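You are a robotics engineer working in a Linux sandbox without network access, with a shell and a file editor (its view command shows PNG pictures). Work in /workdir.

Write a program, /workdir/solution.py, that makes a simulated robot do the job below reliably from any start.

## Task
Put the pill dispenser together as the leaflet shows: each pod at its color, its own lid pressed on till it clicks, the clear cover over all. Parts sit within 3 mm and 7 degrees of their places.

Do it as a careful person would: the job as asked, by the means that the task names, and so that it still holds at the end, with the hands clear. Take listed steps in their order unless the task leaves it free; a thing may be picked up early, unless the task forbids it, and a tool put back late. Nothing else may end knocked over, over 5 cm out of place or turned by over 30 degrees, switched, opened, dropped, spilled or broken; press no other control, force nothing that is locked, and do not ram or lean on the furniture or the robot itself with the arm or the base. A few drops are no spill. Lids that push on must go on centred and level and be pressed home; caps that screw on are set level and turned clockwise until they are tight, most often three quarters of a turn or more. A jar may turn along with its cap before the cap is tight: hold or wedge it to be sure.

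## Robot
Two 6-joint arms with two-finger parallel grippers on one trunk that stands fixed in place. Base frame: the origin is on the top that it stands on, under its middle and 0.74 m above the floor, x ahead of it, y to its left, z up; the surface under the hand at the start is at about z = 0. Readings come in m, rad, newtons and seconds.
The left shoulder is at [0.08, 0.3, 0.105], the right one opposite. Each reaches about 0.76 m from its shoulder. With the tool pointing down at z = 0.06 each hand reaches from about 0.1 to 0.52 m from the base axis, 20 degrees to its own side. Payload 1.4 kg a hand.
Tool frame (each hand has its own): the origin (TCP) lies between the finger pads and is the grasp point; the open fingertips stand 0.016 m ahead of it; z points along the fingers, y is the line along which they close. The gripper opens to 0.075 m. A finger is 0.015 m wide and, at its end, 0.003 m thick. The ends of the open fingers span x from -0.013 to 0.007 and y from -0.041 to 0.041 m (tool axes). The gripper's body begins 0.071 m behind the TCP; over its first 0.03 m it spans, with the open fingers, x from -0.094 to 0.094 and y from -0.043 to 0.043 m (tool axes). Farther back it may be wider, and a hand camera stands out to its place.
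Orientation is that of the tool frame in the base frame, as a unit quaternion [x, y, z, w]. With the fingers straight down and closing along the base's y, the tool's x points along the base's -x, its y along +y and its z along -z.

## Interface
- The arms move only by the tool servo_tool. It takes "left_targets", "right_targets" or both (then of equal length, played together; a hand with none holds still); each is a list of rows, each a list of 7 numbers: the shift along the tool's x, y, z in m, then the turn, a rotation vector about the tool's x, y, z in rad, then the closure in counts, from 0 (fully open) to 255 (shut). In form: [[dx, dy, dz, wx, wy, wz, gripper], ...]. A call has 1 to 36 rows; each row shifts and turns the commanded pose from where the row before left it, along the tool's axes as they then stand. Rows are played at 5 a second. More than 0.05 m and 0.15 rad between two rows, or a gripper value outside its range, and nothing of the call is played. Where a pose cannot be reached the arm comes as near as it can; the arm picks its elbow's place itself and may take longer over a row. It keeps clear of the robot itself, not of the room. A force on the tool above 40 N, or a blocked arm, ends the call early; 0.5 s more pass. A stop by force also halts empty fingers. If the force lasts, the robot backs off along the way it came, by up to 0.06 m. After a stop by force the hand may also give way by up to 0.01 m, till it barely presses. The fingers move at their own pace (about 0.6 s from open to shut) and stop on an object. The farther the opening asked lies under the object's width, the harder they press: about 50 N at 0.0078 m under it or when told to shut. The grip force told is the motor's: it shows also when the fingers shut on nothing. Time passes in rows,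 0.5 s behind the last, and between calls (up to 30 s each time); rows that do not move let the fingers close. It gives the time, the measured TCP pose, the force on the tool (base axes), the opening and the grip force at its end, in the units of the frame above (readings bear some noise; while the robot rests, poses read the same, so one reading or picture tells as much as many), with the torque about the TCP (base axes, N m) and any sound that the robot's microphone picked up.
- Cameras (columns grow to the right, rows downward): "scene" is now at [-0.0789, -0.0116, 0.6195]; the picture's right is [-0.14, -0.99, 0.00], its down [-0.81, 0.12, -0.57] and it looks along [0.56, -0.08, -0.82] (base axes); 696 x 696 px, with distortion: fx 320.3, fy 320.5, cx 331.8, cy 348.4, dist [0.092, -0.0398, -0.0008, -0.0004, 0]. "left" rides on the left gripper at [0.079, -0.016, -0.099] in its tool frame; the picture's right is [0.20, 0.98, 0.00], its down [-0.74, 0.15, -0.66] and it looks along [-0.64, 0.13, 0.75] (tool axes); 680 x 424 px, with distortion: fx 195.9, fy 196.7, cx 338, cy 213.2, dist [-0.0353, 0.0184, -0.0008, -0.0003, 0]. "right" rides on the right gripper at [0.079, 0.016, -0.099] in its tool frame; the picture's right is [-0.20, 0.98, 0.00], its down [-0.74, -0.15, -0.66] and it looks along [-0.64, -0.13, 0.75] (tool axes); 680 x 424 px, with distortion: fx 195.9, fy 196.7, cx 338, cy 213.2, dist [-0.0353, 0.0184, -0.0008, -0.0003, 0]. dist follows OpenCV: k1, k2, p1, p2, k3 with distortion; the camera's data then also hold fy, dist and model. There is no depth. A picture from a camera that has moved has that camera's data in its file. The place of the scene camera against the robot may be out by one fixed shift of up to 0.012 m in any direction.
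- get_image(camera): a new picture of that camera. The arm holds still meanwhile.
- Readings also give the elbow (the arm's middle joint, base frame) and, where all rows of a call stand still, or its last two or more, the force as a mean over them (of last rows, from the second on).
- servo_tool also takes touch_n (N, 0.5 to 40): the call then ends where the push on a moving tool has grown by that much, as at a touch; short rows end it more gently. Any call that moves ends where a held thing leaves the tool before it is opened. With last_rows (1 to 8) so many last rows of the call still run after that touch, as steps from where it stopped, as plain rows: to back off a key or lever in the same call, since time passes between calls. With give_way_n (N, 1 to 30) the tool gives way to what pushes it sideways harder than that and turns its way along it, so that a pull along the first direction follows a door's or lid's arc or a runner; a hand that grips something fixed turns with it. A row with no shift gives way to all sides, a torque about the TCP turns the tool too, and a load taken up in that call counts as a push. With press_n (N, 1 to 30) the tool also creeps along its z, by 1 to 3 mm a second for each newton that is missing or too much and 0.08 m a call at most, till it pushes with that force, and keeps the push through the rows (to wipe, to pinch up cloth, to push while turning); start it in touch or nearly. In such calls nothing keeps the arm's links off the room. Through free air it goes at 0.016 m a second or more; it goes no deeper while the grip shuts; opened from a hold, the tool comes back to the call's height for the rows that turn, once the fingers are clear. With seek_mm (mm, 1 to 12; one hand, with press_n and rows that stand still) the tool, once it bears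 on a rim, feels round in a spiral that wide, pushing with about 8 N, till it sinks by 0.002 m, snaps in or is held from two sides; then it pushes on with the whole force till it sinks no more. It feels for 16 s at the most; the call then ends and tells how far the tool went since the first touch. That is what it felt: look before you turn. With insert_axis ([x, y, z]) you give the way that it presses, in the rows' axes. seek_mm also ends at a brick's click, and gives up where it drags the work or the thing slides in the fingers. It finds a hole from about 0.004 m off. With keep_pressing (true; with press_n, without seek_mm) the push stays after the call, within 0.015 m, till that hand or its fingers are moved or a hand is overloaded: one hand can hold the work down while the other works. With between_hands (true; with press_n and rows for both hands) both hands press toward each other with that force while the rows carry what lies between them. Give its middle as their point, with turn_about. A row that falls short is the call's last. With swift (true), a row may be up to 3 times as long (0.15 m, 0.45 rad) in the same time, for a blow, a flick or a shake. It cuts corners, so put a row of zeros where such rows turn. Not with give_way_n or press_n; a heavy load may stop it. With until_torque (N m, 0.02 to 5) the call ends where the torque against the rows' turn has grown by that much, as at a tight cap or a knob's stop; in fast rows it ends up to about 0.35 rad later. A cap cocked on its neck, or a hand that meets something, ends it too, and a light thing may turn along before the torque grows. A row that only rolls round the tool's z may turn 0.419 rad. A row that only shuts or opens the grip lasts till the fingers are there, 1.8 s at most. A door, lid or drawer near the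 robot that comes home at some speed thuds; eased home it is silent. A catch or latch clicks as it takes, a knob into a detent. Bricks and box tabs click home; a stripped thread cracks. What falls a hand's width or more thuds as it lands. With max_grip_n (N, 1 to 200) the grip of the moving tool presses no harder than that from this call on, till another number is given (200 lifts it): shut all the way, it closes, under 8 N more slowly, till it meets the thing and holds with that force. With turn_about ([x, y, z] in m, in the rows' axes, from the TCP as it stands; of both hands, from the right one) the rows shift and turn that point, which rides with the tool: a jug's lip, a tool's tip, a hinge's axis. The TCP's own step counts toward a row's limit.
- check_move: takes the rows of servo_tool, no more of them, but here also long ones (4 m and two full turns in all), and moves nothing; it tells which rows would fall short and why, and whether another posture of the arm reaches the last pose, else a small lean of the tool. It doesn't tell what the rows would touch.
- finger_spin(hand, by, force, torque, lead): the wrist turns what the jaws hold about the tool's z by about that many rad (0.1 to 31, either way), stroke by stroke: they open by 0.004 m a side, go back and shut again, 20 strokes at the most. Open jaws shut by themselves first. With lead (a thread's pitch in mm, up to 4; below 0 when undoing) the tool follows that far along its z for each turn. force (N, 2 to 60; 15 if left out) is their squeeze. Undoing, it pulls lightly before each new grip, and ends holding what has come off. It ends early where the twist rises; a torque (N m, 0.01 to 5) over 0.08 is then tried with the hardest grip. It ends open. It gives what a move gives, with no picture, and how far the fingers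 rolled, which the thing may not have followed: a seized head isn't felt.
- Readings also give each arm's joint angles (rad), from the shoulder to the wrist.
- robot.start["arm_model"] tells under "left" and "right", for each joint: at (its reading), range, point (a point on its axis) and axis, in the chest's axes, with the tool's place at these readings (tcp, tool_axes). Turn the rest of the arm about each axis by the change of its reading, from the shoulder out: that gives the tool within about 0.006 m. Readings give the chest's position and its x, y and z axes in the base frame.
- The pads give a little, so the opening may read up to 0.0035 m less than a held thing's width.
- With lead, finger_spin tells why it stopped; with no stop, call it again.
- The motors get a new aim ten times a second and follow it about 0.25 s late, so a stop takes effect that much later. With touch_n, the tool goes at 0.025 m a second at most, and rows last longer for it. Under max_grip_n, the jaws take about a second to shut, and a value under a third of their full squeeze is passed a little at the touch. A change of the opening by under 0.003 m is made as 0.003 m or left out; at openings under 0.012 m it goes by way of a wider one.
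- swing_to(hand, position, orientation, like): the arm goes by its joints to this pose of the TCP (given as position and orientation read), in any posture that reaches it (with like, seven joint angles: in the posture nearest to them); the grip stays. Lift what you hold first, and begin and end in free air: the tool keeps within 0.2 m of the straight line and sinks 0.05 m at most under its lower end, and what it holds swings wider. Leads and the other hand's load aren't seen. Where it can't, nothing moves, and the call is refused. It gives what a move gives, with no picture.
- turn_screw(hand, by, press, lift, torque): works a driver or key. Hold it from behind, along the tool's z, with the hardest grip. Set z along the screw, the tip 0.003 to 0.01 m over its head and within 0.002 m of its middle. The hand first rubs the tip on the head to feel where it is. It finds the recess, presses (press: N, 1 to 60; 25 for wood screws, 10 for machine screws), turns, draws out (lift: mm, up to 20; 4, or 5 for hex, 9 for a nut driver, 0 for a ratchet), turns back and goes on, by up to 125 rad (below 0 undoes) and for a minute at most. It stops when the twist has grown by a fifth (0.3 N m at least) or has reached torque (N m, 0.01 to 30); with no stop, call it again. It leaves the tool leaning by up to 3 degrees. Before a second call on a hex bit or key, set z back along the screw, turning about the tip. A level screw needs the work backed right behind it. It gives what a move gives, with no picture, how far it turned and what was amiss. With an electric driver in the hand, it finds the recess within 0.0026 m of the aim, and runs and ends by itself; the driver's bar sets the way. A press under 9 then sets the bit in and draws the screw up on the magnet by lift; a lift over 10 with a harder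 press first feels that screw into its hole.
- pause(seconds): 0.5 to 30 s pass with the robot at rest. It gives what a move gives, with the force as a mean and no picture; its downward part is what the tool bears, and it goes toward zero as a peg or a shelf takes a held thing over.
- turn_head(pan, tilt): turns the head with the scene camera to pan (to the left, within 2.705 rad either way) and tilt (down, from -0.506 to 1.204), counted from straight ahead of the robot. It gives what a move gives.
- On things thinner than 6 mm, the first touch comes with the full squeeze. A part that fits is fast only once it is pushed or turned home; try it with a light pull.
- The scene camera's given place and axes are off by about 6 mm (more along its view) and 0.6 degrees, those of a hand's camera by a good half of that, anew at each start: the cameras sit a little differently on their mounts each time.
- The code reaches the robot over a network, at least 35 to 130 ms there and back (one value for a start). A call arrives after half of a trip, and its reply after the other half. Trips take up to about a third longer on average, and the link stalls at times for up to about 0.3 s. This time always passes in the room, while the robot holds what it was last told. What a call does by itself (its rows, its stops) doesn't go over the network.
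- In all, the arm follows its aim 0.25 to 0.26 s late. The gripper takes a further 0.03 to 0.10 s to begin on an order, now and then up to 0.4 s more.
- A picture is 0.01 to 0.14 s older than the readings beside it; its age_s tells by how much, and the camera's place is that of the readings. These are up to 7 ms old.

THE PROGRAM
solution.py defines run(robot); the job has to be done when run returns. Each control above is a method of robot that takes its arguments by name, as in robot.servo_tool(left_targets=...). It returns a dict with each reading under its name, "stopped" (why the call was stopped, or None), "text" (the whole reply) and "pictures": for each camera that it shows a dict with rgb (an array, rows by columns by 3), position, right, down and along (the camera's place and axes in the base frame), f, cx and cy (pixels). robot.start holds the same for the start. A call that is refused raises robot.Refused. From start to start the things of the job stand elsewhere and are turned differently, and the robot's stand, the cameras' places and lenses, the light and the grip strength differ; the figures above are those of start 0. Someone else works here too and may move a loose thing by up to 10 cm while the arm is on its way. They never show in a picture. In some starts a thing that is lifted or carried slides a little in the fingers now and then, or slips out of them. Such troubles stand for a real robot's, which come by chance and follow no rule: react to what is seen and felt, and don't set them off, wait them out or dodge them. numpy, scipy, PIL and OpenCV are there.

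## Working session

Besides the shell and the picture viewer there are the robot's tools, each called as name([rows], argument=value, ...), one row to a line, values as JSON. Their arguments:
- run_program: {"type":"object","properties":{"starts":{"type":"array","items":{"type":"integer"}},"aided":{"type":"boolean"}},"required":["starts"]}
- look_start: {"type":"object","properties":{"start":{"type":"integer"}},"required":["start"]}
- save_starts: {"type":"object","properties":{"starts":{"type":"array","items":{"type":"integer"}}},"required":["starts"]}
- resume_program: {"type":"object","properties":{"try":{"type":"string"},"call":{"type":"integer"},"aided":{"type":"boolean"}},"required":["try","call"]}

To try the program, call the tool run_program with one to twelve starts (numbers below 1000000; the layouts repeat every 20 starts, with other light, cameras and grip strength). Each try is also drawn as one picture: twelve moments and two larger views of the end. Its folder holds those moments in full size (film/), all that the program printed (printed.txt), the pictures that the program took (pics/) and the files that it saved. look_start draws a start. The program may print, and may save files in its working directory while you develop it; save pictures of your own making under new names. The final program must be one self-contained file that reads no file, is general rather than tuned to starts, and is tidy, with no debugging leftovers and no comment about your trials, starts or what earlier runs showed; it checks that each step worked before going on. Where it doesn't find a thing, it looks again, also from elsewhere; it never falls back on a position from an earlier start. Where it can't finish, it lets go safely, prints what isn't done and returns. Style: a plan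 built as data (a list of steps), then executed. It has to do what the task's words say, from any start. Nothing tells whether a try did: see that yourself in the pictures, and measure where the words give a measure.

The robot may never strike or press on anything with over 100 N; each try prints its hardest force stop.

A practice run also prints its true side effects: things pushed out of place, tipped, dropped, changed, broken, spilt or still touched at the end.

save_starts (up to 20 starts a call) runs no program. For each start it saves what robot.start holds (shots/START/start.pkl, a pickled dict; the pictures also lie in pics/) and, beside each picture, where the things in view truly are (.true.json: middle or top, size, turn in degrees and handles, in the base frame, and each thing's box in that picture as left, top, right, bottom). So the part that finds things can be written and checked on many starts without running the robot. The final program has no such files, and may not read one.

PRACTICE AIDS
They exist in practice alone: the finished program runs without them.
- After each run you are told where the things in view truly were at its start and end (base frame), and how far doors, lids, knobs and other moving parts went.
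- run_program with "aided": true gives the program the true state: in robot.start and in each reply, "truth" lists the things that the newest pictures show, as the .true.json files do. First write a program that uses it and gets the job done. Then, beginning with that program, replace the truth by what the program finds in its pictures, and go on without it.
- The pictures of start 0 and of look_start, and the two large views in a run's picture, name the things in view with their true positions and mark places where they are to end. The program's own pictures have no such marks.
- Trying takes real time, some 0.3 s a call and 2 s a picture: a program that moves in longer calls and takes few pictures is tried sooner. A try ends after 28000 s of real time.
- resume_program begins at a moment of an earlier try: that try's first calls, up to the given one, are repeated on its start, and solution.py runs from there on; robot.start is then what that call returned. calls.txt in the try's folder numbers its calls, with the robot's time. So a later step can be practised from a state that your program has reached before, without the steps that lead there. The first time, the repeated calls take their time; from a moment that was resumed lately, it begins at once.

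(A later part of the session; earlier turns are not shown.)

```bash
cd /workdir && cat src/e_bench.py
```

```text
# ---------------------------------------------------------------- knowing where things are

SEAT_HEIGHT = {POD: 12 * MM, LID: 34 * MM, CLOSED_POD: 12 * MM, COVER: 12 * MM}
SURE = {POD: 0.43, LID: 0.34, CLOSED_POD: 0.34, COVER: 0.43}  # only an upright part rates so
HEAD_POST = (0.02, 0.0)
PARKING_BEARINGS = (0.6, -0.5)  # outward from straight ahead; each shows what the other hides


@dataclass(eq=False)
class Part:
    name: str
    shape: Shape  # a lid that has clicked on is one piece with its pod, a CLOSED_POD
    color: str = None
    pose: np.ndarray = None  # where it lies loose, if that is known
    last_seen: np.ndarray = None  # where to begin looking for it otherwise
    askew: bool = False  # it may not rest flat on the bench, so it has to be set down there first
    laid_flat: bool = False
    oriented: bool = False  # the pose tells which way round the name on a lid reads
    seated: bool = False

    def lose(self, last_seen):
        self.pose, self.last_seen = None, last_seen
        self.seated = self.oriented = self.laid_flat = False

    def clicked(self, arm):
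        """Whether this is a lid that the arm has just clicked on."""
        if not arm.heard_click() or self.shape is not LID:
            return False
        self.shape = CLOSED_POD
        return True

    def resting(self, up=None):
        """Its pose if it lay flat, with `up` or else with its present top side up."""
        return self.shape.settled(self.pose, up_axis(self.pose) if up is None else up)


class Bench:
    """The arms, the holder and the parts, and the ways of finding them."""

    def __init__(self, robot):
        self.robot = robot
        self.arms = [Arm(robot, "left"), Arm(robot, "right")]
        self.arms[0].partner, self.arms[1].partner = self.arms[::-1]
        self.pods = {color: Part(f"{color} pod", POD, color) for color in COLORS}
        self.lids = {color: Part(f"{color} lid", LID, color) for color in COLORS}
        self.cover = Part("cover", COVER)
        self.parts = [*self.pods.values(), *self.lids.values(), self.cover]
        self.scene_balance, self.scene_trim = 1.0, np.eye(4)
        self.calibration = self.votes = self.order = None
        self.scene = None  # the last view of the whole bench
        self.layout = None  # where the holder stood at first; the mat and leaflet go by that
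        self.cover_place = None  # where the cover last stood on the bench

    @property
    def holder(self):
        return self.calibration.holder

    @property
    def ground(self):
        return self.holder[2, 3] if self.calibration else 0.0

    def seat(self, part):
        """The pose in which a part is to end."""
        x = (self.order.index(part.color) - 3) * POCKET_PITCH if part.color else 0.0
        return self.holder @ pose((x, POCKET_Y, SEAT_HEIGHT[part.shape]))

    def beneath(self, part):
        """The parts that have to be seated before this one."""
        return {LID: [self.pods.get(part.color)], COVER: self.parts[:-1]}.get(part.shape, [])

    def solids(self, parts):
        """Shapes and poses of those of these parts whose places are known."""
        closed = [self.twin(lid) for lid in self.lids.values() if lid.shape is CLOSED_POD]
        return [(part.shape, self.seat(part) if part.seated else part.pose) for part in parts
                if (part.seated or part.pose is not None) and part not in closed]

    def opaque(self, *without):
        return self.solids(part for part in self.parts if part.color and part not in without)

    def twin(self, part):
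        return (self.lids if part.shape is POD else self.pods)[part.color]

    def lookalikes(self, part):
        """The other things of this part's color: its twin, and the label on the holder."""
        return self.solids([self.twin(part)]) + [(TAG, self.seat(self.pods[part.color]))]

    def room(self, points, without):
        """How far each point lies from the nearest known thing."""
        things = self.solids(part for part in self.parts if part is not without)
        things += [(HOLDER, self.holder), (LEAFLET, self.layout)]
        return np.min([shape.distance(carry(inv(place), points)) for shape, place in things], 0)

    def elbow_room(self, points):
        """How far each point lies from the arms' bases and from the post that bears the head."""
        posts = np.array([arm.chain.base[:2] for arm in self.arms] + [HEAD_POST])
        return norm(points[:, None, :2] - posts, axis=2).min(1)

    def on_bench(self, point):
        """Whether a loose part may lie there: within reach, and short of the leaflet."""
        near = min(norm((point - arm.chain.base)[:2]) for arm in self.arms) < 0.62
        return near and point[0] > -0.1 and carry(inv(self.layout), point)[1] < 0.25

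    def off_holder(self, point):
        return self.on_bench(point) and HOLDER.distance(carry(inv(self.holder), point)) > 5 * MM

    def allows(self, grasp, place, leeway):
        """Whether the robot can bring its hand to take or leave a part there."""
        return grasp.arm.can_go_to(place @ grasp.tool, self.ground + TRAVEL_HEIGHT, leeway)

    def travel(self, arm, tool):
        arm.parked = None
        arm.play(arm.route(tool, self.ground + TRAVEL_HEIGHT))

    def make_way(self, worker=None, bearing=PARKING_BEARINGS[0]):
        """Park the arms, but for the one that is to work."""
        for arm in self.arms:
            if arm is not worker and arm.parked != bearing:
                self.travel(arm, arm.polar(arm.sign * bearing, 0.19, 0.14, pitch=0.1))
                arm.parked = bearing

    def hover_over(self, point, yaw=0.0):
        """Bring the nearer hand over a point, or as near as it can come, and return its arm."""
        arm = min(self.arms, key=lambda each: norm(point - each.chain.base))
        self.make_way(arm)
        arm.trim, height = np.eye(4), self.ground + TRAVEL_HEIGHT
        arm.set_opening(FULL_OPENING)
        for ahead in (0, 0.04, 0.08, 0.12):
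            x, y, _ = point + (ahead, 0, 0) - arm.chain.base
            tool = arm.polar(np.arctan2(y, x), np.clip(np.hypot(x, y), 0.19, 0.45), height, yaw)
            if arm.can_go_to(tool, height, leeway=0.015):
                self.travel(arm, tool)
                return arm
        raise Trouble(f"no hand can come over {point.round(2)}")

    def look_from_head(self, bearing=PARKING_BEARINGS[0]):
        self.make_way(bearing=bearing)
        picture = self.robot.get_image(camera="scene")["pictures"]["scene"]
        return View(picture, self.scene_trim @ camera_pose(picture), self.scene_balance)

    def survey(self):
        """Find the holder, learn the arms' errors from it, and note where the parts lie."""
        for arm in self.arms:
            arm.find_mount()
        view, holder = self.find_holder()
        self.scene_balance = white_balance(view, holder)
        self.calibration, self.votes = Calibration(self.arms, holder), np.zeros((7, 7))
        self.read_labels(view)
        for arm in self.arms[::-1]:
            self.calibrate(arm)
        self.scene_trim, self.layout = self.holder @ inv(holder), self.holder
        self.scene = self.look_from_head()
        self.take_stock(self.scene)
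        if any(part.pose is None for part in self.parts):
            self.take_stock(self.look_from_head(PARKING_BEARINGS[1]))
        note("missing", [part.name for part in self.parts if part.pose is None])

    def read_labels(self, view):
        """Learn from one more view in which order the colors stand on the holder."""
        self.votes += label_votes(view, self.holder)
        self.order = [COLORS[k] for k in linear_sum_assignment(-self.votes)[1]]
        note("labels", self.order == COLORS, np.diag(self.votes) * 10)

    def find_holder(self):
        """A view from the head that shows the holder, and the holder's pose."""
        grid = twist(np.array(list(product(
            np.arange(0.12, 0.58, 0.015), np.arange(-0.46, 0.47, 0.02), [self.ground],
            [0], [0], np.arange(-160, -19, 8) * DEG))))
        for bearing in PARKING_BEARINGS:
            view = self.look_from_head(bearing)
            guess, _ = search(holder_score(view), grid, spread(10, 6, 0, 0, 0, 4))
            match = fit(view, HOLDER, guess, spread(8, 8, 5, 0.2, 0.2, 3), reach=4)
            note("holder from head", match.share, match.pose)
            if match.share > 0.3:
                return view, level(match.pose)
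        raise Trouble("the holder is nowhere to be seen")

    def sight_holder(self, arm, view, hiding=(), tolerance=0.02):
        """Set the arm's pose right by the holder in its picture. False if that does not show."""
        tool, rated = arm.tool(), []
        for match in holder_matches(view, self.holder, tool, self.opaque() + list(hiding)):
            if (match.count > 50 and apart(match.pose @ inv(self.holder) @ tool, tool) < tolerance
                    and labels_agree(view, match.pose, self.order)):
                rated.append((match.share, match))
                if match.share > 0.6:
                    break
        share, match = best_of(rated)
        note("holder", arm.side, share, match and match.count, match and inv(self.holder) @ match.pose, len(rated))
        if share > 0.45:
            self.calibration.update(arm, view, match)
        return share > 0.45

    def calibrate(self, arm):
        """Learn the arm's errors from sights of the holder in several postures."""
        self.make_way(arm)
        x, y, _ = self.holder[:3, 3] - arm.chain.base
        bearing, radius = np.arctan2(y, x), np.clip(np.hypot(x, y) - 0.03, 0.24, 0.38)
        facing = np.clip(wrap(yaw_of(self.holder) + np.pi / 2 - bearing), -0.9, 0.9)
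        along, sights = facing - np.copysign(1.4, facing), 0
        for reach, yaw, pitch in ((radius, facing, 0), (radius, along, 0), (0.2, facing, 0.1),
                                  (radius - 0.06, (facing + along) / 2, 0.25)):
            self.travel(arm, arm.polar(bearing, reach, self.ground + TRAVEL_HEIGHT, yaw, pitch))
            view = arm.look()
            if self.sight_holder(arm, view, tolerance=0.03 if sights else 0.06):
                if not sights:
                    arm.white_balance *= white_balance(view, self.holder)
                self.read_labels(view)
                sights += 1
        note("errors", arm.errors * 1e3, self.holder)
        if sights < 2:
            raise Trouble(f"the holder does not show to the {arm.side} hand's camera")

    def take_stock(self, view):
        """Note the places of the parts not yet found that a view from the head shows."""
        for color in COLORS:
            pair = self.pods[color], self.lids[color]
            finds = [(value, part, match.pose) for part in pair if part.pose is None
                     for value, match in find_upright(view, part.shape, color, self.ground,
                                                      self.off_holder, spread(10, 10, 2, 3, 3, 15))]
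            for value, part, place in sorted(finds, key=lambda find: -find[0]):
                vacant = all(apart(place, taken) > 0.02 for _, taken in self.solids(pair))
                if value > 0.3 and part.pose is None and vacant:
                    part.pose = place
        if self.cover.pose is None:
            self.find_cover(view)

    def find_cover(self, view):
        """Note the cover's place, if a view from the head shows it standing on the bench."""
        grid = np.array(list(product(np.arange(-0.16, 0.161, 0.008), np.arange(-0.15, 0.25, 0.006),
                                     [0], [0], [0], np.arange(-60, 61, 4) * DEG)))
        score = cover_score(view, self.opaque() + [(HOLDER, self.holder)], (3, 6))
        place, value = search(score, self.layout @ twist(grid), spread(4, 3, 0, 0, 0, 2))
        note("cover from head", value, place)
        if value > 0.55:
            self.cover.pose = self.cover_place = place
        return value > 0.55

    def hunt(self, part):
        """Look for a pod or lid whose place is not known, however and wherever it may lie."""
        self.scene, visited = self.look_from_head(), []
        for lead in self.leads(part):
            if any(norm(lead - point) < 0.03 for point in visited):
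                continue
            visited.append(lead)
            views = []
            for yaw in (-1.0, 1.0):
                with suppress(Trouble):
                    views.append(self.look_by_holder(self.hover_over(lead, yaw)))
            value, place = best_of(find_tumbled(
                views, part.shape, part.color, self.ground, self.lookalikes(part),
                lambda point: self.on_bench(point) and norm((point - lead)[:2]) < 0.11))
            note("hunt", part.name, lead * 1e3, value, place, truth_of(part))
            if value > 0.25:
                part.pose, part.askew = place, True
                part.seated = self.is_home(part)
                return
        self.twin(part).pose = None  # it may have been mistaken for its twin
        raise Trouble("it is nowhere to be seen")

    def is_home(self, part):
        """Whether a pod that has just been found again is on its seat after all."""
        seat = self.seat(part)
        if part.shape is LID or apart(part.pose, seat) > 0.012 or tilt_of(part.pose) > 20 * DEG:
            return False
        return self.shows_seated(self.hover_over(seat[:3, 3]), part)

    def leads(self, part):
        """Points worth a close look: where the part last was, then wherever its color shows."""
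        if part.last_seen is not None:
            yield part.last_seen[:3, 3]
        for view in self.overviews():
            lines = sight_lines(view, part.shape, part.color, self.ground, self.lookalikes(part))
            yield from [low for low, _ in lines if self.on_bench(low)][:4]

    def overviews(self):
        yield self.scene
        yield self.look_from_head(PARKING_BEARINGS[1])
        for arm, bearing in product(self.arms, (1.1, 0.4, -0.3, -1.0)):
            self.make_way(arm)
            self.travel(arm, arm.polar(arm.sign * bearing, 0.21, self.ground + 0.17))
            yield arm.look()

    def look_by_holder(self, arm):
        """A view from the hand, set right by the holder if that is near."""
        view = arm.look()
        if HOLDER.distance(carry(inv(self.holder), arm.tool()[:3, 3])) < 0.11:
            self.sight_holder(arm, view)
        return view

    def sight_part(self, arm, part):
        """Find a loose part with the hand's camera, at or near its last known place."""
        expected = part.pose
        view = self.look_by_holder(arm) if part.askew else arm.look()
        if part is self.cover:
            value, place = (1.0, expected) if part.askew else fit_cover(
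                view, expected, spread(8, 6, 1, 0, 0, 3), self.opaque() + [(HOLDER, self.holder)])
        elif part.askew:
            value, place = track(view, part.shape, part.color, expected, self.lookalikes(part))
        else:
            value, place = self.match_upright(view, part)
        note("sight", part.name, value, place, "ASKEW" * part.askew)
        if value < (0.2 if part.askew else SURE[part.shape]):
            part.lose(expected)
            raise Trouble("it is no longer where it was")
        part.pose = facing_like(place, expected)
        if part in self.lids.values() and not part.askew:
            along, against = lettering(view, part.shape, place, DAYS[part.color])
            if max(along, against) > 0.65:
                part.pose, part.oriented = place if along > against else place @ HALF_TURN, True

    def match_upright(self, view, part):
        """The rating and pose of the best match to a pod or lid near its last known place."""
        others = self.lookalikes(part)
        value, flat = best_of(find_upright(
            view, part.shape, part.color, part.pose[2, 3],
            lambda point: norm(point - part.pose[:3, 3]) < 0.14 and self.off_holder(point),
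            spread(10, 10, 4, 0.3, 0.3, 15), others))
        if flat is None:
            return 0.0, None
        free = fit(view, part.shape, flat.pose, spread(4, 4, 3, 8, 8, 5), part.color)
        if not part.laid_flat and free.share > flat.share + 0.08 and tilt_of(free.pose) > 6 * DEG:
            value = rating(view, part.shape, free, part.color, others)
            part.askew = bool(value > SURE[part.shape])
            return value, free.pose
        return value, level(flat.pose)

    def shows_seated(self, arm, part):
        """Whether the hand's camera shows a pod, open or closed, on its seat."""
        view = arm.look()
        self.sight_holder(arm, view, [(part.shape, self.seat(part))])
        match = fit(view, part.shape, self.seat(part), spread(3, 3, 4, 5, 5, 4), part.color,
                    self.opaque(part) + [(HOLDER, self.holder)])
        off = inv(self.seat(part)) @ match.pose
        note("seated?", part.name, match.share, off, truth_of(part))
        slack = 1 if part.shape is POD else 2  # a closed pod shows fewer edges
        return (match.share > 0.55 and off[2, 3] < slack * 2.6 * MM
                and tilt_of(off) < slack * 6 * DEG)

    def check_seated(self, part, arm=None):
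        """Look whether a pod is on its seat: from where `arm` is, then from above."""
        if not (arm and self.shows_seated(arm, part)
                or self.shows_seated(self.hover_over(self.seat(part)[:3, 3]), part)):
            part.lose(self.seat(part))
            raise Trouble(f"the {part.name} is not on its seat")
        part.seated = True
```

```bash
cd /workdir && cat src/d_arm.py && cat src/z_run.py
```

```text
# ---------------------------------------------------------------- the arms

JOINTS = [0, 1, 3, 4, 5, 6]  # the third of the seven readings is a dummy
FULL_OPENING = 0.075
FINGERTIP = 0.017  # how far the fingertips stand ahead of the TCP
FINGERS_DOWN = pose(turn=(0, np.pi, 0))
TRAVEL_HEIGHT = 0.10  # of the TCP above the mat
SINKING = 0.015  # the most that the tool goes down in one row


def angle_about(axis, first, second):
    return np.arctan2(axis @ np.cross(first, second),
                      first @ second - (first @ axis) * (second @ axis))


class Chain:
    """An arm's kinematics: a turntable, three parallel joints, a sideways wrist and a roll."""

    def __init__(self, model, chest):
        self.home, self.limits = np.array(model["at"])[JOINTS], np.array(model["range"])[JOINTS]
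        self.points = np.array(model["point"])[JOINTS] + chest
        self.axes = unit(np.array(model["axis"])[JOINTS])
        self.home_tool = pose(np.add(model["tcp"], chest),
                              Rotation.from_matrix(np.transpose(model["tool_axes"])).as_rotvec())
        self.base = self.points[0] * (1, 1, 0)
        wrist = self.points[5] + self.axes[5] * (self.axes[5] @ (self.points[4] - self.points[5]))
        self.wrist = carry(inv(self.home_tool), wrist)
        self.outward = np.cross(self.axes[1], (0, 0, 1))
        joints = np.array([*self.points[1:4], wrist]) - self.base
        in_plane = joints @ self.outward + 1j * joints[:, 2]
        self.shoulder, self.links = in_plane[0], np.diff(in_plane)

    def frames(self, joints):
        turns = pose(turn=self.axes * (joints - self.home)[:, None])
        turns[:, :3, 3] = self.points - np.einsum("nij,nj->ni", turns[:, :3, :3], self.points)
        for k in range(1, 6):
            turns[k] = turns[k - 1] @ turns[k]
        return turns

    def forward(self, joints):
        return self.frames(joints)[-1] @ self.home_tool

    def jacobian(self, joints, point=(0, 0, 0)):
        """Shift and turn of a point of the tool, in base axes, for each joint's turn."""
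        frames = self.frames(joints)
        axes = np.einsum("nij,nj->ni", frames[:, :3, :3], self.axes)
        pivots = np.einsum("nij,nj->ni", frames[:, :3, :3], self.points) + frames[:, :3, 3]
        return np.c_[np.cross(axes, carry(frames[-1] @ self.home_tool, point) - pivots), axes].T

    def levers(self, joints):
        """How far the wrist hangs out beyond each of the three parallel joints."""
        links = self.links * np.exp(-1j * np.cumsum((joints - self.home)[1:4]))
        return np.cumsum(links.real[::-1])[::-1]

    def inverse(self, tool):
        """The joint angles for a pose, whatever their limits, or None if it lies too far out."""
        wrist = carry(tool, self.wrist) - self.base
        swivel = angle_about(self.axes[0], self.outward, wrist)
        turn = (pose(turn=-swivel * self.axes[0]) @ tool)[:3, :3] @ self.home_tool[:3, :3].T
        pitch_axis, side_axis, roll_axis = self.axes[3:]
        pitch = angle_about(pitch_axis, roll_axis, turn @ roll_axis)
        roll = angle_about(roll_axis, turn.T @ pitch_axis, pitch_axis)
        side = np.arcsin(pitch_axis @ turn @ roll_axis) - np.arcsin(pitch_axis @ roll_axis)
        side *= np.sign(pitch_axis @ np.cross(side_axis, roll_axis))
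        upper, fore, last = self.links
        goal = norm(wrist[:2]) + 1j * wrist[2] - last * np.exp(-1j * pitch) - self.shoulder
        cosine = (abs(goal) ** 2 + abs(upper) ** 2 - abs(fore) ** 2) / (2 * abs(goal * upper))
        if abs(cosine) > 1:
            return None
        elbow = goal * abs(upper / goal) * np.exp(1j * np.arccos(cosine))
        bends = np.diff([0, -np.angle(elbow / upper), -np.angle((goal - elbow) / fore), pitch])
        return self.home + np.r_[swivel, wrap(bends), side, roll]


class Arm:
    """One arm with its gripper and camera. Its poses are true ones, as far as they are known."""

    def __init__(self, robot, side):
        self.robot, self.side = robot, side
        self.sign = 1 if side == "left" else -1
        self.chain = Chain(robot.start["arm_model"][side], robot.start["chest position"])
        self.errors = np.zeros(12)  # joint offsets (6), sag of three joints (3), base shift (3)
        self.trim = np.eye(4)  # what the last sight of the holder adds to these errors
        self.white_balance = 1.0
        self.closure = 0
        self.parked = None  # the bearing at which the arm stands out of the way
        self.partner = None
        self.sounds = ""
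        self.read(robot.start)
        self.aim = self.joints.copy()  # the commanded joint angles
        self.mount = (inv(self.chain.forward(self.joints))
                      @ camera_pose(robot.start["pictures"][side]))

    def read(self, reply):
        joints = np.array(reply[f"{self.side}_joint angles"])[JOINTS]
        rounding = reply[f"{self.side}_position"] - self.chain.forward(joints)[:3, 3]
        self.joints = joints + np.linalg.pinv(self.chain.jacobian(joints)[:3]) @ rounding
        self.opening = reply[f"{self.side}_opening"]
        self.force = np.array(reply[f"{self.side}_ft_force"])
        self.sounds += str(reply.get("heard", ""))

    def heard_click(self):
        """Whether there has been a click since this was last asked."""
        heard, self.sounds = self.sounds, ""
        return "snap" in heard or "click" in heard

    def deflection(self, joints, errors):
        return errors[:6] + np.r_[0, errors[6:9] * self.chain.levers(joints), 0, 0]

    def modelled_tool(self, joints, errors):
        return pose(errors[9:]) @ self.chain.forward(joints + self.deflection(joints, errors))

    def tool(self, joints=None):
        return self.trim @ self.modelled_tool(self.joints if joints is None else joints, self.errors)

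    def solve(self, tool, margin=0.01):
        """The joint readings that give this pose, or None if they come too near their limits."""
        target = inv(self.trim) @ tool
        target[:3, 3] -= self.errors[9:]
        true = self.chain.inverse(target)
        if true is None:
            return None
        joints = true - self.deflection(true - self.errors[:6], self.errors)
        low, high = self.chain.limits.T
        return joints if np.all((joints > low + margin) & (joints < high - margin)) else None

    def solve_leaning(self, tool):
        """The joint readings for this place, with the tool leaning outward as far as it must."""
        axis = np.cross(unit((tool[:3, 3] - self.chain.base) * (1, 1, 0)), (0, 0, 1))
        for lean in np.arange(0, 0.9, 0.02):
            joints = self.solve(tool @ pose(turn=tool[:3, :3].T @ axis * lean), -np.inf)
            if joints is not None:
                allowed = np.clip(joints, *(self.chain.limits + (0.015, -0.015)).T)
                if np.allclose(joints[:5], allowed[:5]):
                    return allowed
        raise Trouble(f"the {self.side} arm cannot reach {tool[:3, 3].round(2)}")

    def polar(self, bearing, radius, height, yaw=0.0, pitch=0.0):
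        """A pose of the tool, given from this arm's base."""
        return (upright(self.chain.base, bearing) @ upright((radius, 0, height), yaw)
                @ FINGERS_DOWN @ pose(turn=(0, -pitch, 0)))

    def path(self, waypoints, speed):
        """Poses that lead through joint waypoints, at most `speed` metres from one to the next."""
        way = [self.aim]
        for goal in waypoints:
            motion = np.array([self.chain.jacobian(at) @ (goal - way[-1]) for at in (way[-1], goal)])
            count = max(norm(motion[:, :3], axis=1).max() / speed, -motion[:, 2].min() / SINKING,
                        norm(motion[:, 3:], axis=1).max() / 0.13, 1)
            way += list(np.linspace(way[-1], goal, int(np.ceil(count)) + 1)[1:])
        return [self.chain.forward(joints) for joints in way]

    def rows(self, poses):
        return [[*map(float, untwist(inv(a) @ b)), self.closure] for a, b in zip(poses, poses[1:])]

    def send(self, control, rows):
        try:
            return control(**{f"{self.side}_targets": rows})
        except self.robot.Refused as refusal:
            raise Trouble(f"the {self.side} arm refused: {refusal}") from refusal

    def play(self, waypoints, speed=0.035, rest=1):
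        """Move through joint waypoints, then stand still for `rest` rows."""
        waypoints = [np.clip(w, *(self.chain.limits + (0.004, -0.004)).T) for w in waypoints]
        rows = self.rows(self.path(waypoints + waypoints[-1:] * rest, speed))
        for first in range(0, len(rows), 36):
            reply = self.send(self.robot.servo_tool, rows[first:first + 36])
            self.read(reply)
            if reply["stopped"] or "out of reach" in reply["text"]:
                # The commanded pose is now the measured one; after a stop, for both arms.
                for arm in (self, self.partner) if reply["stopped"] else (self,):
                    arm.read(reply)
                    arm.aim = arm.joints.copy()
                raise Trouble(reply["stopped"] or f"the {self.side} arm fell short")
        self.aim = waypoints[-1]

    def ease_off(self):
        """Stop pushing, by aiming at where the arm is."""
        self.play([self.joints])

    def move(self, *tools, speed=0.015, rest=1):
        self.play([self.solve_leaning(tool) for tool in tools], speed, rest)

    def lag(self, point=(0, 0, FINGERTIP)):
        """The way from where a point of the tool is to where it is commanded to be."""
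        return carry(self.tool(self.aim), point) - carry(self.tool(), point)

    def shifted(self, joints, shift):
        """The joint angles that shift the tool from this posture without turning it."""
        return self.solve_leaning(pose(shift) @ self.tool(joints))

    def sideways(self):
        """The direction in which the turntable moves the tool toward the other arm."""
        return self.sign * unit(np.cross(self.tool()[:3, 3] - self.chain.base, UP))

    def over(self, tool, height):
        """The pose this much higher; close by the arm's base, also drawn back from that."""
        radial, back = (tool[:3, 3] - self.chain.base)[:2], tool[:3, 2] / tool[2, 2]
        cramped = norm(radial) < 0.16 and back[:2] @ radial > 0
        return pose(height * (back if cramped else UP)) @ tool

    def route(self, tool, floor):
        """Joint waypoints that go up to the height `floor`, across, and down to a pose."""
        def lifted(joints, share=1.0):
            place = self.tool(joints)
            rise = floor - place[2, 3]
            return self.solve_leaning(self.over(place, share * rise)) if rise > 0 else joints

        goal = self.solve_leaning(tool)
        first, last = lifted(self.aim), lifted(goal)
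        across = np.linspace(first, last, 2 + int(abs(last - first)[1:5].max() / 0.4))
        return [lifted(self.aim, 0.4), *map(lifted, across), lifted(goal, 0.4), goal]

    def can_go_to(self, tool, floor, leeway=0.0):
        """Whether the route to a pose, and `leeway` round that, is clear of the robot's body."""
        with suppress(Trouble):
            stops = [self.aim, *self.route(tool, floor)]
            way = np.concatenate([np.linspace(a, b, 4)[1:] for a, b in zip(stops, stops[1:])])
            poses = [self.chain.forward(joints) for joints in (self.aim, *way[-32:])]
            poses += list(pose(leeway * AXES[AXES @ UP == 0]) @ poses[-1])
            text = self.send(self.robot.check_move, self.rows(poses))["text"]
            if "every row is in reach" not in text: note("CHECK", text[:130])
            return "every row is in reach" in text
        return False

    def set_opening(self, opening):
        """Choose the opening for the moves to come."""
        self.closure = int(round(255 * (1 - np.clip(opening / FULL_OPENING, 0, 1))))

    def grip(self, opening):
        self.set_opening(opening)
        self.play([self.aim], rest=2)

    def look(self, mask=True):
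        reply = self.robot.get_image(camera=self.side)
        self.sounds += str(reply.get("heard", ""))
        view = View(reply["pictures"][self.side], self.tool() @ self.mount, self.white_balance)
        if mask:
            view.mask_gripper(Fingers(self.sign, self.opening), self.tool())
        return view

    def find_mount(self):
        """Find where the camera really sits from how it sees the fingers."""
        view, fingers = self.look(mask=False), Fingers(self.sign, self.opening)
        fingers.outlines = carry(inv(self.mount), fingers.outlines)
        match = fit(view, fingers, view.camera, spread(4, 4, 4, 0.3, 0.3, 0.3), reach=20)
        if match.share > 0.6:
            self.mount = self.mount @ inv(match.pose) @ view.camera
        return match.share > 0.6


class Calibration:
    """A Kalman filter that learns both arms' errors and the holder's place from sights of it."""

    ARM_SIGMA = np.r_[[0.03] * 6, [0.04] * 3, [0.002] * 3]
    BACKLASH = 0.004

    def __init__(self, arms, holder):
        self.arms = arms
        for arm in arms:
            arm.errors, arm.trim = np.zeros(12), np.eye(4)
        self.state = np.r_[np.zeros(24), holder[:3, 3], yaw_of(holder)]
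        self.covariance = np.diag(np.r_[self.ARM_SIGMA, self.ARM_SIGMA, 0.01, 0.01, 0.005, 0.02] ** 2)

    @property
    def holder(self):
        return upright(self.state[24:27], self.state[27])

    def holder_moved(self, holder):
        for index, value in zip((24, 25, 27), (*holder[:2, 3], yaw_of(holder))):
            self.state[index] = value
            self.covariance[index] = self.covariance[:, index] = 0
            self.covariance[index, index] = 0.02 ** 2

    def update(self, arm, view, match):
        """Take in a sight of the holder; set the arm's trim and the view's camera to agree."""
        seen = inv(view.camera) @ match.pose
        first = 12 * self.arms.index(arm)

        def miss(state):
            camera = arm.modelled_tool(arm.joints, state[first:first + 12]) @ arm.mount
            return untwist(inv(upright(state[24:27], state[27])) @ camera @ seen)

        self.covariance[(24, 25, 27), (24, 25, 27)] += (0.3 * MM) ** 2
        state = self.state
        for _ in range(3):
            now = miss(state)
            slope = np.array([miss(state + step) - now for step in np.eye(28) * 1e-5]).T / 1e-5
            play = slope[:, first:first + 6] * self.BACKLASH
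            doubt = slope @ self.covariance @ slope.T + 9 * match.covariance + play @ play.T
            gain = self.covariance @ slope.T @ inv(doubt)
            state = self.state - gain @ (now + slope @ (self.state - state))
        self.state = state
        self.covariance -= gain @ doubt @ gain.T
        for each, errors in zip(self.arms, state[:24].reshape(2, 12)):
            each.errors = errors
        view.camera = self.holder @ inv(seen)
        arm.trim = view.camera @ inv(arm.modelled_tool(arm.joints, arm.errors) @ arm.mount)



# ---------------------------------------------------------------- the plan

PLAN = ([("find the holder and the parts", Job.survey)]
        + [(f"put the {color} pod at its color", Job.fit_part, f"{color} pod") for color in COLORS]
        + [(f"press the {color} lid on", Job.fit_part, f"{color} lid") for color in COLORS]
        + [("put the cover over all", Job.fit_part, "cover"),
           ("take the hands clear", Job.stand_clear)])
PASSES = 3  # each further pass takes up the steps that are not done yet


def run(robot):
    job = Job(robot)
    for _ in range(PASSES):
        undone = []
        for wording, step, *arguments in PLAN:
            try:
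                step(job, *arguments)
            except SETBACKS as trouble:
                undone.append(f"Not done: {wording} ({trouble})")
        if not undone:
            break
    print("\n".join(undone) or "The pill dispenser is assembled.")
```

```bash
cd /workdir && cat src/f_plan.py && grep -n "^def \|^class " src/c_vision.py && sed -n '/^def fit(/,/^def [a-eg-z]/p' src/c_vision.py | head -70 && sed -n '/^def holder_matches/,/^def [a-gi-z]/p' src/c_vision.py
```

```text
# ---------------------------------------------------------------- choosing grasps and ways

PITCHES = (-0.7, -0.6, -0.45, -0.3, -0.15, 0, 0.08, 0.16, 0.24, 0.32, 0.4, 0.5, 0.6, 0.7)
TURNING_PITCH = -0.72  # the hand clears the bench both at this pitch and a quarter turn on
RELAY_COST = 1.0  # of setting a part down on the way, against the costs of awkward grasps


@dataclass(eq=False)
class Grasp:
    arm: Arm
    tool: np.ndarray  # the tool's pose in the part's frame
    up: np.ndarray  # the part's axis that is to point up when it is let go
    width: float
    pitch: float
    seats: bool  # whether the part can be pressed home so, between its neighbours
    cost: float
    opening: float = FULL_OPENING


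def grasp_pose(shape, ups, closing, pitch, offset):
    """The tool's pose in a part's frame, leaning by `pitch` about the line along which it closes.

    The fingertips reach to just below the part's middle, whichever of `ups` points up.
    """
    tool = pose(shape.middle)
    tool[:3, :3] = np.transpose([np.cross(ups[0], closing), closing, -ups[0]])
    tool = tool @ pose((offset, 0, 0), (0, -pitch, 0)) @ pose((1 * MM, 0, 5 * MM - FINGERTIP))
    for up in ups:
        lowest = ((carry(tool, finger_points(0)[:16]) - shape.middle) @ up).min()
        tool = pose(-(lowest + 3 * MM) * up) @ tool
    return tool


class Planner:
    """Chooses which arm takes a part how, and whether it is set down on the way to its seat."""

    def __init__(self, bench):
        self.bench = bench

    def strain(self, grasp, place):
        """A cost for how near its limits the arm comes with the part there; infinite past them."""
        arm, tool = grasp.arm, place @ grasp.tool
        postures = [arm.solve(arm.over(tool, height)) for height in (0, 0.02)]
        if any(joints is None for joints in postures):
            return np.inf
        margin = abs(np.array(postures)[..., None] - arm.chain.limits).min((0, 2))
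        stretch = max(0.0, 0.8 - postures[1][2])
        room = self.bench.elbow_room(carry(tool, HAND_POINTS)).min()
        return (0.5 * np.clip(1 - margin / (0.1, 0.1, 0.1, 0.06, 0.1, 0.2), 0, 1).sum()
                + stretch + 20 * max(0.0, 0.085 - room))

    def crowding(self, grasp, place, part, opening):
        """A cost for how near the hand comes to other things with the part there."""
        cost = 0.0
        for points, margin in ((finger_points(opening), 0.007), (HAND_POINTS, 0.02)):
            room = self.bench.room(carry(place @ grasp.tool, points), part)
            cost += 2.5 * max(0, 1 - room.min() / margin) ** 2 + 0.1 * (room == 0).sum()
        return cost

    def all_grasps(self, shape, up):
        """The ways to take a part that lies with `up` on top; some turn it toward upright."""
        # The cover is taken toward one end, so that the hand's camera sees that end.
        offsets = (0.055, 0.07, 0.085) if shape is COVER else (0, -0.009)
        for arm, closing, pitch, offset in product(self.bench.arms, AXES[AXES @ up == 0],
                                                   (*PITCHES, TURNING_PITCH), offsets):
            width, lopsided = np.ptp(shape.bounds @ closing), offset < 0
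            turned = np.cross(closing, up) if pitch == TURNING_PITCH else up
            if width < FULL_OPENING and (pitch in PITCHES or turned[2] > up[2] and not lopsided):
                yield Grasp(arm, grasp_pose(shape, (up, turned), closing, pitch, offset), turned,
                            width, pitch, closing[1] != 0 and not lopsided,
                            abs(pitch) + 12 * abs(offset - offsets[0]) + 0.5 * lopsided)

    def grasps(self, part, place):
        """The ways to take the part where it rests at `place`, with their costs and openings."""
        for grasp in self.all_grasps(part.shape, up_axis(place)):
            grasp.cost += self.strain(grasp, place)
            if grasp.cost < np.inf:
                crowding, grasp.opening = min(
                    (self.crowding(grasp, place, part, grasp.width + spare) + cost,
                     grasp.width + spare) for spare, cost in ((0.019, 0), (0.013, 0.05), (0.009, 0.2)))
                grasp.cost += crowding
                yield grasp

    def seats(self, part):
        """The poses in which the part may end: a lid's name is to read as the labels do."""
        seat = self.bench.seat(part)
        return [seat] if part.oriented else [seat, seat @ HALF_TURN]

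    def may_go_to(self, part, seat):
        fits = part.shape is COVER or not part.askew
        return fits and any(each[:3, 0] @ seat[:3, 0] > 0 for each in self.seats(part))

    def seating_cost(self, grasp, seat):
        if not grasp.seats:
            return np.inf
        lean = abs(grasp.pitch)
        return self.strain(grasp, seat) + lean + 8 * max(0, lean - 0.32)

    def free_spots(self, part):
        """Places where a part can be set down, as (cost, point): plain, and clear of all else."""
        bench, scene = self.bench, self.bench.scene
        points = carry(bench.layout, list(product(np.arange(-0.36, 0.37, 0.03),
                                                  np.arange(-0.255, 0.15, 0.03), [0])))
        soft = cv2.GaussianBlur(np.log(scene.gray + 10), (0, 0), 1)
        rough = cv2.morphologyEx(soft, cv2.MORPH_GRADIENT, np.ones((3, 3))) + 1 - scene.clear
        disc = [(x, y, 0) for x, y in product(np.arange(-0.028, 0.03, 0.004), repeat=2)
                if np.hypot(x, y) < 0.029]
        roughness = sample(rough, scene.project(points[:, None] + disc)).max(1)
        room = bench.room(points, part)
        costs = 4 * np.maximum(roughness - 0.08, 0) + 15 * np.maximum(0.06 - room, 0)
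        usable = (room > 0.035) & (points[:, 0] > 0.12) & (bench.elbow_room(points) > 0.14)
        return list(zip(costs[usable], points[usable]))

    def stopover(self, part, start, grasps, whim=0.0):
        """The best pose to set down a part from `start`, for these grasps; None without room."""
        if part.shape is COVER:
            return facing_like(self.bench.cover_place, start)
        foot = np.r_[carry(start, part.shape.middle)[:2], part.shape.heights(start).min()]
        goal = self.bench.seat(part)[:3, 3]
        spots = [(cost + norm(point - foot) + norm(point - goal) + 0.3 * whim * RANDOM.random(), point)
                 for cost, point in self.free_spots(part)
                 if all(0.17 < norm(point - grasp.arm.chain.base) < 0.42 for grasp in grasps)]
        best, lowest = None, np.inf
        for (base, point), turn in product(sorted(spots, key=lambda spot: spot[0]),
                                           np.arange(-180, 180, 30) * DEG):
            if base > lowest:
                break
            place = upright(point, turn) @ pose(-foot) @ start
            cost = base + 0.02 * abs(turn) + sum(self.strain(grasp, place) for grasp in grasps)
            if cost < lowest:
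                cost += sum(self.crowding(grasp, place, part, 0.07) for grasp in grasps)
            if cost < lowest:
                best, lowest = place, cost
        return best

    def onward_grasp(self, part, grasp):
        """The grasp for the move that follows, once `grasp` has set the part down."""
        following = list(self.all_grasps(part.shape, grasp.up))
        if grasp.up[2] < 1:
            return next(g for g in following if g.arm is grasp.arm and g.pitch == TURNING_PITCH)
        return min(following, key=lambda g: min(self.seating_cost(g, s) for s in self.seats(part)))

    def moves(self, part, whim):
        """The ways to go on, the best first, as (grasp, seat or None for a stopover).

        `whim` shuffles them, so that what has failed is not simply tried again.
        """
        start, options = part.resting(), []
        for grasp in self.grasps(part, start):
            cost = grasp.cost + whim * RANDOM.random()
            for seat in self.seats(part):
                if self.may_go_to(part, seat):
                    turn = abs(yaw_of(inv(start) @ seat)) * (1 if part.shape is COVER else 0.03)
                    options.append((cost + self.seating_cost(grasp, seat) + turn, grasp, seat))
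            if part.shape is not COVER:
                options.append((cost + RELAY_COST * (2.5 - 1.5 * grasp.up[2]), grasp, None))
        return [(grasp, seat) for cost, grasp, seat in sorted(options, key=lambda each: each[0])
                if cost < np.inf]
4:def camera_pose(picture):
10:def sample(image, pixels, method=cv2.INTER_LINEAR):
16:def hull_of(pixels):
20:class View:
89:class Match:
97:def visible_edges(view, shape, place, others):
113:def edge_strength(view, pixel, normal, kind, reach, purity):
131:def fit(view, shape, expected, sigma, color=None, others=(), reach=6):
158:def coarse_step(slope, offsets, strength, prior, drift):
175:def edge_peaks(offsets, strength):
184:def drift(before, after, outline):
202:def border(half_x, half_y, z, count):
213:def holder_score(view):
232:def cover_score(view, others, widths):
252:def fit_cover(view, expected, sigma, others):
263:def label_votes(view, holder):
269:def labels_agree(view, holder, order):
275:def holder_matches(view, expected, tool, others):
286:def lettering(view, shape, place, day):
306:def white_balance(view, holder):
313:def centroid(hull):
318:def color_patches(view, color, others):
332:def overlap(first, second):
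342:def poses_for_patch(view, patch, shape, ground):
360:def color_agreement(view, shape, place, color, others=()):
374:def top_agreement(view, shape, place, color):
389:def rating(view, shape, match, color, others):
395:def find_upright(view, shape, color, ground, wanted, sigma, others=()):
406:def sight_lines(view, shape, color, ground, others):
415:def outline_score(view, shape, color, ground, others):
434:def find_tumbled(views, shape, color, ground, others, wanted):
459:def track(view, shape, color, expected, others):
def fit(view, shape, expected, sigma, color=None, others=(), reach=6):
    """Match a shape's edges to the picture, within about `sigma` of the expected pose."""
    place, purity = expected, view.purity(color) if color else None
    prior = np.diag(1 / np.r_[sigma, 0.25] ** 2)  # the last unknown: how much outlines swell, px
    for span in (reach, max(reach // 2, 3), 3, 2, 2):
        point, pixel, normal, kind = visible_edges(view, shape, place, others)
        if len(point) < 12:
            return Match(expected, np.diag(sigma ** 2), 0.0, 0)
        moved = view.project(carry(place @ twist(np.eye(6) * 1e-5), point)) - pixel
        slope = np.c_[(moved * normal).sum(2).T / 1e-5, kind < CREASE]
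        offsets, strength = edge_strength(view, pixel, normal, kind, span, purity)
        drift = np.r_[untwist(inv(expected) @ place), 0]
        if span > 3:
            place = place @ twist(coarse_step(slope, offsets, strength, prior, drift))
            continue
        offset, found = edge_peaks(offsets, strength)
        step = np.zeros(7)
        for _ in range(6):
            miss = offset - slope @ step
            weighted = slope.T * (2 * found / (1 + (miss / (0.3 * span)) ** 2))
            covariance = inv(weighted @ slope + prior)
            step = covariance @ (weighted @ offset - prior @ drift)
        place = place @ twist(step)
    good = (found > 0.3) & (abs(miss) < 0.9)
    return Match(place, covariance[:6, :6], good.mean(), int(good.sum()))


def coarse_step(slope, offsets, strength, prior, drift):
def holder_matches(view, expected, tool, others):
    """Matches of the holder to a hand's view: first where it is expected, then farther off."""
    yield fit(view, HOLDER, expected, spread(4, 4, 4, 1.5, 1.5, 1.5), None, others, 8)
    swayed = scatter(np.tile(tool, (6000, 1, 1)), spread(10, 10, 8, 3, 3, 2))
    guess, _ = search(holder_score(view), swayed @ inv(tool) @ expected, spread(4, 4, 4, 2, 2, 1))
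    for pockets, reach in product((0, -1, 1), (8, 12, 16)):
        place, sigma = guess @ pose((pockets * POCKET_PITCH, 0, 0)), spread(8, 8, 8, 5, 4, 3)
        place = fit(view, HOLDER, place, sigma, None, others, reach).pose
        yield fit(view, HOLDER, place, sigma, None, others, 5)


def lettering(view, shape, place, day):
```

```bash
cd /workdir && cp -r src src_v4 && cat rp0.py | head -60; echo ------; cat rp.py | head -70; echo -----; cat sub.py; cat mk.sh; cat devtail.py; cat q4.py; sed -n '/^class Match/,/^def visible/p' src/c_vision.py; sed -n '/^def labels_agree/,/^def holder_m/p' src/c_vision.py
```

```text
# extract holder sights of aided runs for replay -> runs/X/sights.pkl
exec(open('dev.py').read())
import re,os
for run in sorted(r for p in sys.argv[1:] for r in glob.glob('runs/'+p)):
    if os.path.exists(run+'/sights.pkl'): continue
    L=Log(run[5:]); t=open(run+'/notes.txt').read(); T={}; TT=[]; last=L.start; R=[]
    for nm,_,o in L.log:
        T={**T,**{x['name']:x for x in o.get('truth',[])}}; TT.append(T); last=o if nm=='servo_tool' else last; R.append(last)
    m=re.search(r'#(\d+) plan cover',t)
    if not m: continue
    P=np.array([TT[int(m[1])][c+' pill pod']['centre'] for c in COLORS]); d=np.polyfit(np.arange(7),P,1)[0]
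    seat=upright(P.mean(0)-(0,0,.014),np.arctan2(d[1],d[0])); S=[]; name=None
    for l in t.split('\n'):
        w=l.split()
        if len(w)<3: continue
        if w[1]=='plan': name=w[2:4]
        if w[1]=='holder' and w[2] in('left','right'):
            n=int(w[0][1:]); S.append(dict(n=n,side=w[2],f=L.at(n,'HOLDER')[0],pic=L.pic(n),reply={k:v for k,v in R[n-1].items() if k.startswith(w[2])},name=name,true=None))
        if w[1]=='miss' and name[0]!='cover' and 'T[' in l:
            S[-1]['true']=carry(inv(seat),np.array(TT[n-1][name[0]+(' pill pod' if name[1]=='pod' else ' pod lid')]['centre']))
    pickle.dump((L.start,[L.log[0][2],L.log[1][2]],S),open(run+'/sights.pkl','wb'))
------
exec(open('dev.py').read())
def update(self,arm,view,match,k):
    seen=inv(view.camera)@match.pose; Calibration.update(self,arm,view,match)
    if k is None: return
    def miss(e): return untwist(inv(self.holder)@arm.modelled_tool(arm.joints,e)@arm.mount@seen)
    now=miss(arm.errors); play=np.array([miss(arm.errors+s)-now for s in np.eye(12)[:6]*1e-5]).T/1e-5*self.BACKLASH
    rest=k*match.covariance@inv(k*match.covariance+play@play.T)@now
    view.camera=self.holder@twist(rest)@inv(seen); arm.trim=view.camera@inv(arm.modelled_tool(arm.joints,arm.errors)@arm.mount)
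W=(4,4,4,1.5,1.5,1.5)
VAR=eval(sys.argv[1]); E={v:[] for v in VAR}
for run in sorted(r for p in sys.argv[2:] for r in glob.glob('runs/'+p+'/sights.pkl')):
    st,first,S=pickle.load(open(run,'rb'))
    class R:
        start=st
        def get_image(camera): return first[camera=='right']
    A={s:Arm(R,s) for s in('left','right')}
    for a in A.values(): a.find_mount()
    V=[]
    for s in S:
        v=View(s['pic'],None,s['f']['wb']); v.clear=np.unpackbits(s['f']['clear'])[:v.clear.size].reshape(v.clear.shape).astype('float32'); V.append(v)
    for var in VAR:
        reset,sg,k=var; cal=Calibration(list(A.values()),S[0]['f']['expected'])
        for s,v in zip(S,V):
            if s['name'] and s['name'][0]=='cover': break
            a=A[s['side']]; a.read(s['reply']); f=s['f']; loaded=a.force[2]>7
            if reset: a.trim=np.eye(4)
            v.camera=a.tool()@a.mount
            oth=[(globals()[n],cal.holder@inv(f['expected'])@p) for n,p in f['others']]
            if s['true'] is not None: rel=inv(f['cam'])@f['others'][-1][1]; oth[-1]=(oth[-1][0],v.camera@rel)
            if s['name'] is None:
                for m in holder_matches(v,cal.holder,a.tool(),oth):
                    if m.share>.6 and apart(m.pose@inv(cal.holder)@a.tool(),a.tool())<.06 and labels_agree(v,m.pose,COLORS): break
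                else: continue
            else: m=fit(v,HOLDER,cal.holder,spread(*(W if loaded else sg)),None,oth,8)
            if m.share>.4 and m.count>30 and not(loaded and reset>1): update(cal,a,v,m,k)
            if s['true'] is not None and not loaded:
                e=carry(inv(cal.holder@pose((0,POCKET_Y,.012)))@v.camera@rel,oth[-1][0].middle)-s['true']
                E[var].append((run[5:-11]+' '+' '.join(s['name']),e*1e3,m.share,m.count))
for var,e in E.items():
    o=''
    for kind in('pod','lid'):
        x=np.array([r[1] for r in e if r[0].endswith(kind)]); o+=' %s %s sd %s >1.5:%.2f >3:%d'%(kind,np.median(x,0).round(1),(np.subtract(*np.percentile(x,(84,16),0))/2).round(2),(norm(x[:,:2],axis=1)>1.5).mean(),(norm(x[:,:2],axis=1)>3).sum())
    print(var,o.replace('  ',' '),'share',np.percentile([r[2] for r in e],(0,1,50)))
pickle.dump(E,open('v/rp.pkl','wb'))
-----
def sub(f,a,b):
    f={'a':'src/a_base.py','b':'src/b_shapes.py','c':'src/c_vision.py','d':'src/d_arm.py','e':'src/e_bench.py','f':'src/f_plan.py','g':'src/g_job.py','z':'src/z_run.py'}.get(f,f)
    s=open(f).read(); assert s.count(a)==1,(f,a,s.count(a)); open(f,'w').write(s.replace(a,b))
#!/bin/bash
cd /workdir; cat src/[a-y]_*.py ${1:-src/z_run.py} devtail.py > solution.py; python3 lint.py


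# ---- development logging
import pickle as _pk, time as _time, traceback as _tb
_LOG=[]; _FITS=[]; _N=[0]; _LIMIT=globals().get('_LIMIT',1500)
def note(*a):
    def f(x):
        if isinstance(x,np.ndarray) and x.shape==(4,4): return '<'+' '.join('%.1f'%v for v in untwist(x)/spread(1,1,1,1,1,1))+'>'
        if isinstance(x,np.ndarray): return '['+' '.join('%.1f'%v for v in x.ravel())+']'
        if isinstance(x,(float,np.floating)): return '%.3g'%x
        return str(x)
    print('#%d'%_N[0],*map(f,a),file=_OUT); _OUT.flush()
def truth_of(part):
    name={POD:'%s pill pod',LID:'%s pod lid',CLOSED_POD:'%s pod lid',COVER:'dispenser cover%.0s'}[part.shape]%part.color
    for t in _LOG[-1][2].get('truth',[]):
        if t['name']==name: return 'T%s %s %s'%([round(x*1e3) for x in t['centre']],t['yaw'],t['tilt'])
    return ''
class _Spy:
    def __init__(s,r): s.r=r; s.start=r.start; s.Refused=r.Refused
    def __getattr__(s,n):
        def call(**k):
            _N[0]+=1
            if _N[0]>_LIMIT: raise SystemError('call limit')
            o=getattr(s.r,n)(**k); _LOG.append((n,k,o))
            if o.get('stopped') or 'heard' in o or (n=='servo_tool' and 'out of reach' in o['text']): note('REPLY',n,o['stopped'],o.get('heard'),[l for l in o['text'].split('\n') if 'reach' in l])
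            return o
        return call
_fit=fit
def fit(view,shape,expected,sigma,color=None,others=(),reach=6,start=None):
    m=_fit(view,shape,expected,sigma,color,others,reach); nm={POD:'POD',LID:'LID',CLOSED_POD:'CLOSED_POD',LID_OUTLINE:'LID_OUTLINE',HOLDER:'HOLDER',COVER:'COVER'}
    if shape in nm: _FITS.append(dict(n=view.n,cam=view.camera.copy(),wb=view.wb,clear=np.packbits(view.clear>0),shape=nm[shape],expected=expected,sigma=sigma,color=color,others=[(nm[a],b) for a,b in others if a in nm],reach=reach,start=start,pose=m.pose,share=m.share))
    return m
_vi=View.__init__
def _vinit(s,p,c,wb=1.0): _vi(s,p,c,wb); s.n=_N[0]; s.wb=wb
View.__init__=_vinit
_run=run
def run(robot):
    global _OUT
    _OUT=open('notes.txt','w'); t=_time.time()
    try: _run(_Spy(robot))
    except Exception: print(_tb.format_exc()[-200:]); note(_tb.format_exc())
    finally:
        note('real',_time.time()-t,'cpu',_time.process_time(),'pics',sum(n=='get_image' for n,_,_ in _LOG))
        _pk.dump((robot.start,_LOG,_FITS),open('log.pkl','wb'))
exec(open('dev.py').read())
import re,os
C=pickle.load(open('covers.pkl','rb')) if os.path.exists('covers.pkl') else {}
for run in sorted(r for p in sys.argv[1:] for r in glob.glob('runs/'+p)):
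    if run not in C:
        t=open(run+'/notes.txt').read()
        if 'plan cover' not in t: continue
        t=t[t.index('plan cover'):]; t=t[:t.index(' press ')] if ' press ' in t else t
        L=Log(run[5:]); T={}; n0=int(re.search(r'#(\d+) miss',t)[1])
        for _,_,o in L.log[:n0]: T.update({x['name']:x for x in o.get('truth',[])})
        P=np.array([T[c+' pill pod']['centre'] for c in COLORS]); d=np.polyfit(np.arange(7),P,1)[0]
        seat=upright(P.mean(0)+(0,0,.006),np.arctan2(d[1],d[0])); rows=[]
        for m in re.finditer(r'#(\d+) holder \w+ (\S+) \S+ <(.*)>.*\n#\d+ miss <(.*)> T\[(.*)\] (\S+)',t):
            n=int(m[1]); rows.append(dict(n=n,share=float(m[2]),corr=np.array(m[3].split(),float),est=np.array(m[4].split(),float),true=carry(inv(seat),np.array(eval(m[5]))*MM)*1e3,yaw=wrap(float(m[6])-yaw_of(seat)/DEG,180),f=L.at(n,'HOLDER')[0],pic=L.pic(n)))
        C[run]=rows
    r=C[run]; a,b=r[0],r[-1]
    print(run[5:].replace('_start',' ').ljust(7),'true',a['true'].round().astype(int),'%.1f'%a['yaw'],'err',(a['est'][:3]-a['true']).round(1),'%.1f'%(a['est'][5]-a['yaw']),'blind',(a['est'][:3]+a['corr'][:3]+np.cross(a['corr'][3:]*DEG,(0,0,58))-a['true']).round(1),'s%.2f'%a['share'],'| last',(b['est'][:3]-b['true']).round(1))
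pickle.dump(C,open('covers.pkl','wb'))
class Match:
    """A fitted pose, its covariance (own frame), and the share and number of edge points found."""
    pose: np.ndarray
    covariance: np.ndarray
    share: float
    count: int


def visible_edges(view, shape, place, others):
def labels_agree(view, holder, order):
    """Whether the labels have their colors, unlike in a match that is out by one pocket."""
    votes = label_votes(view, holder)[:, [COLORS.index(color) for color in order]]
    return votes.trace() >= max(votes.trace(1), votes.trace(-1))


def holder_matches(view, expected, tool, others):
```

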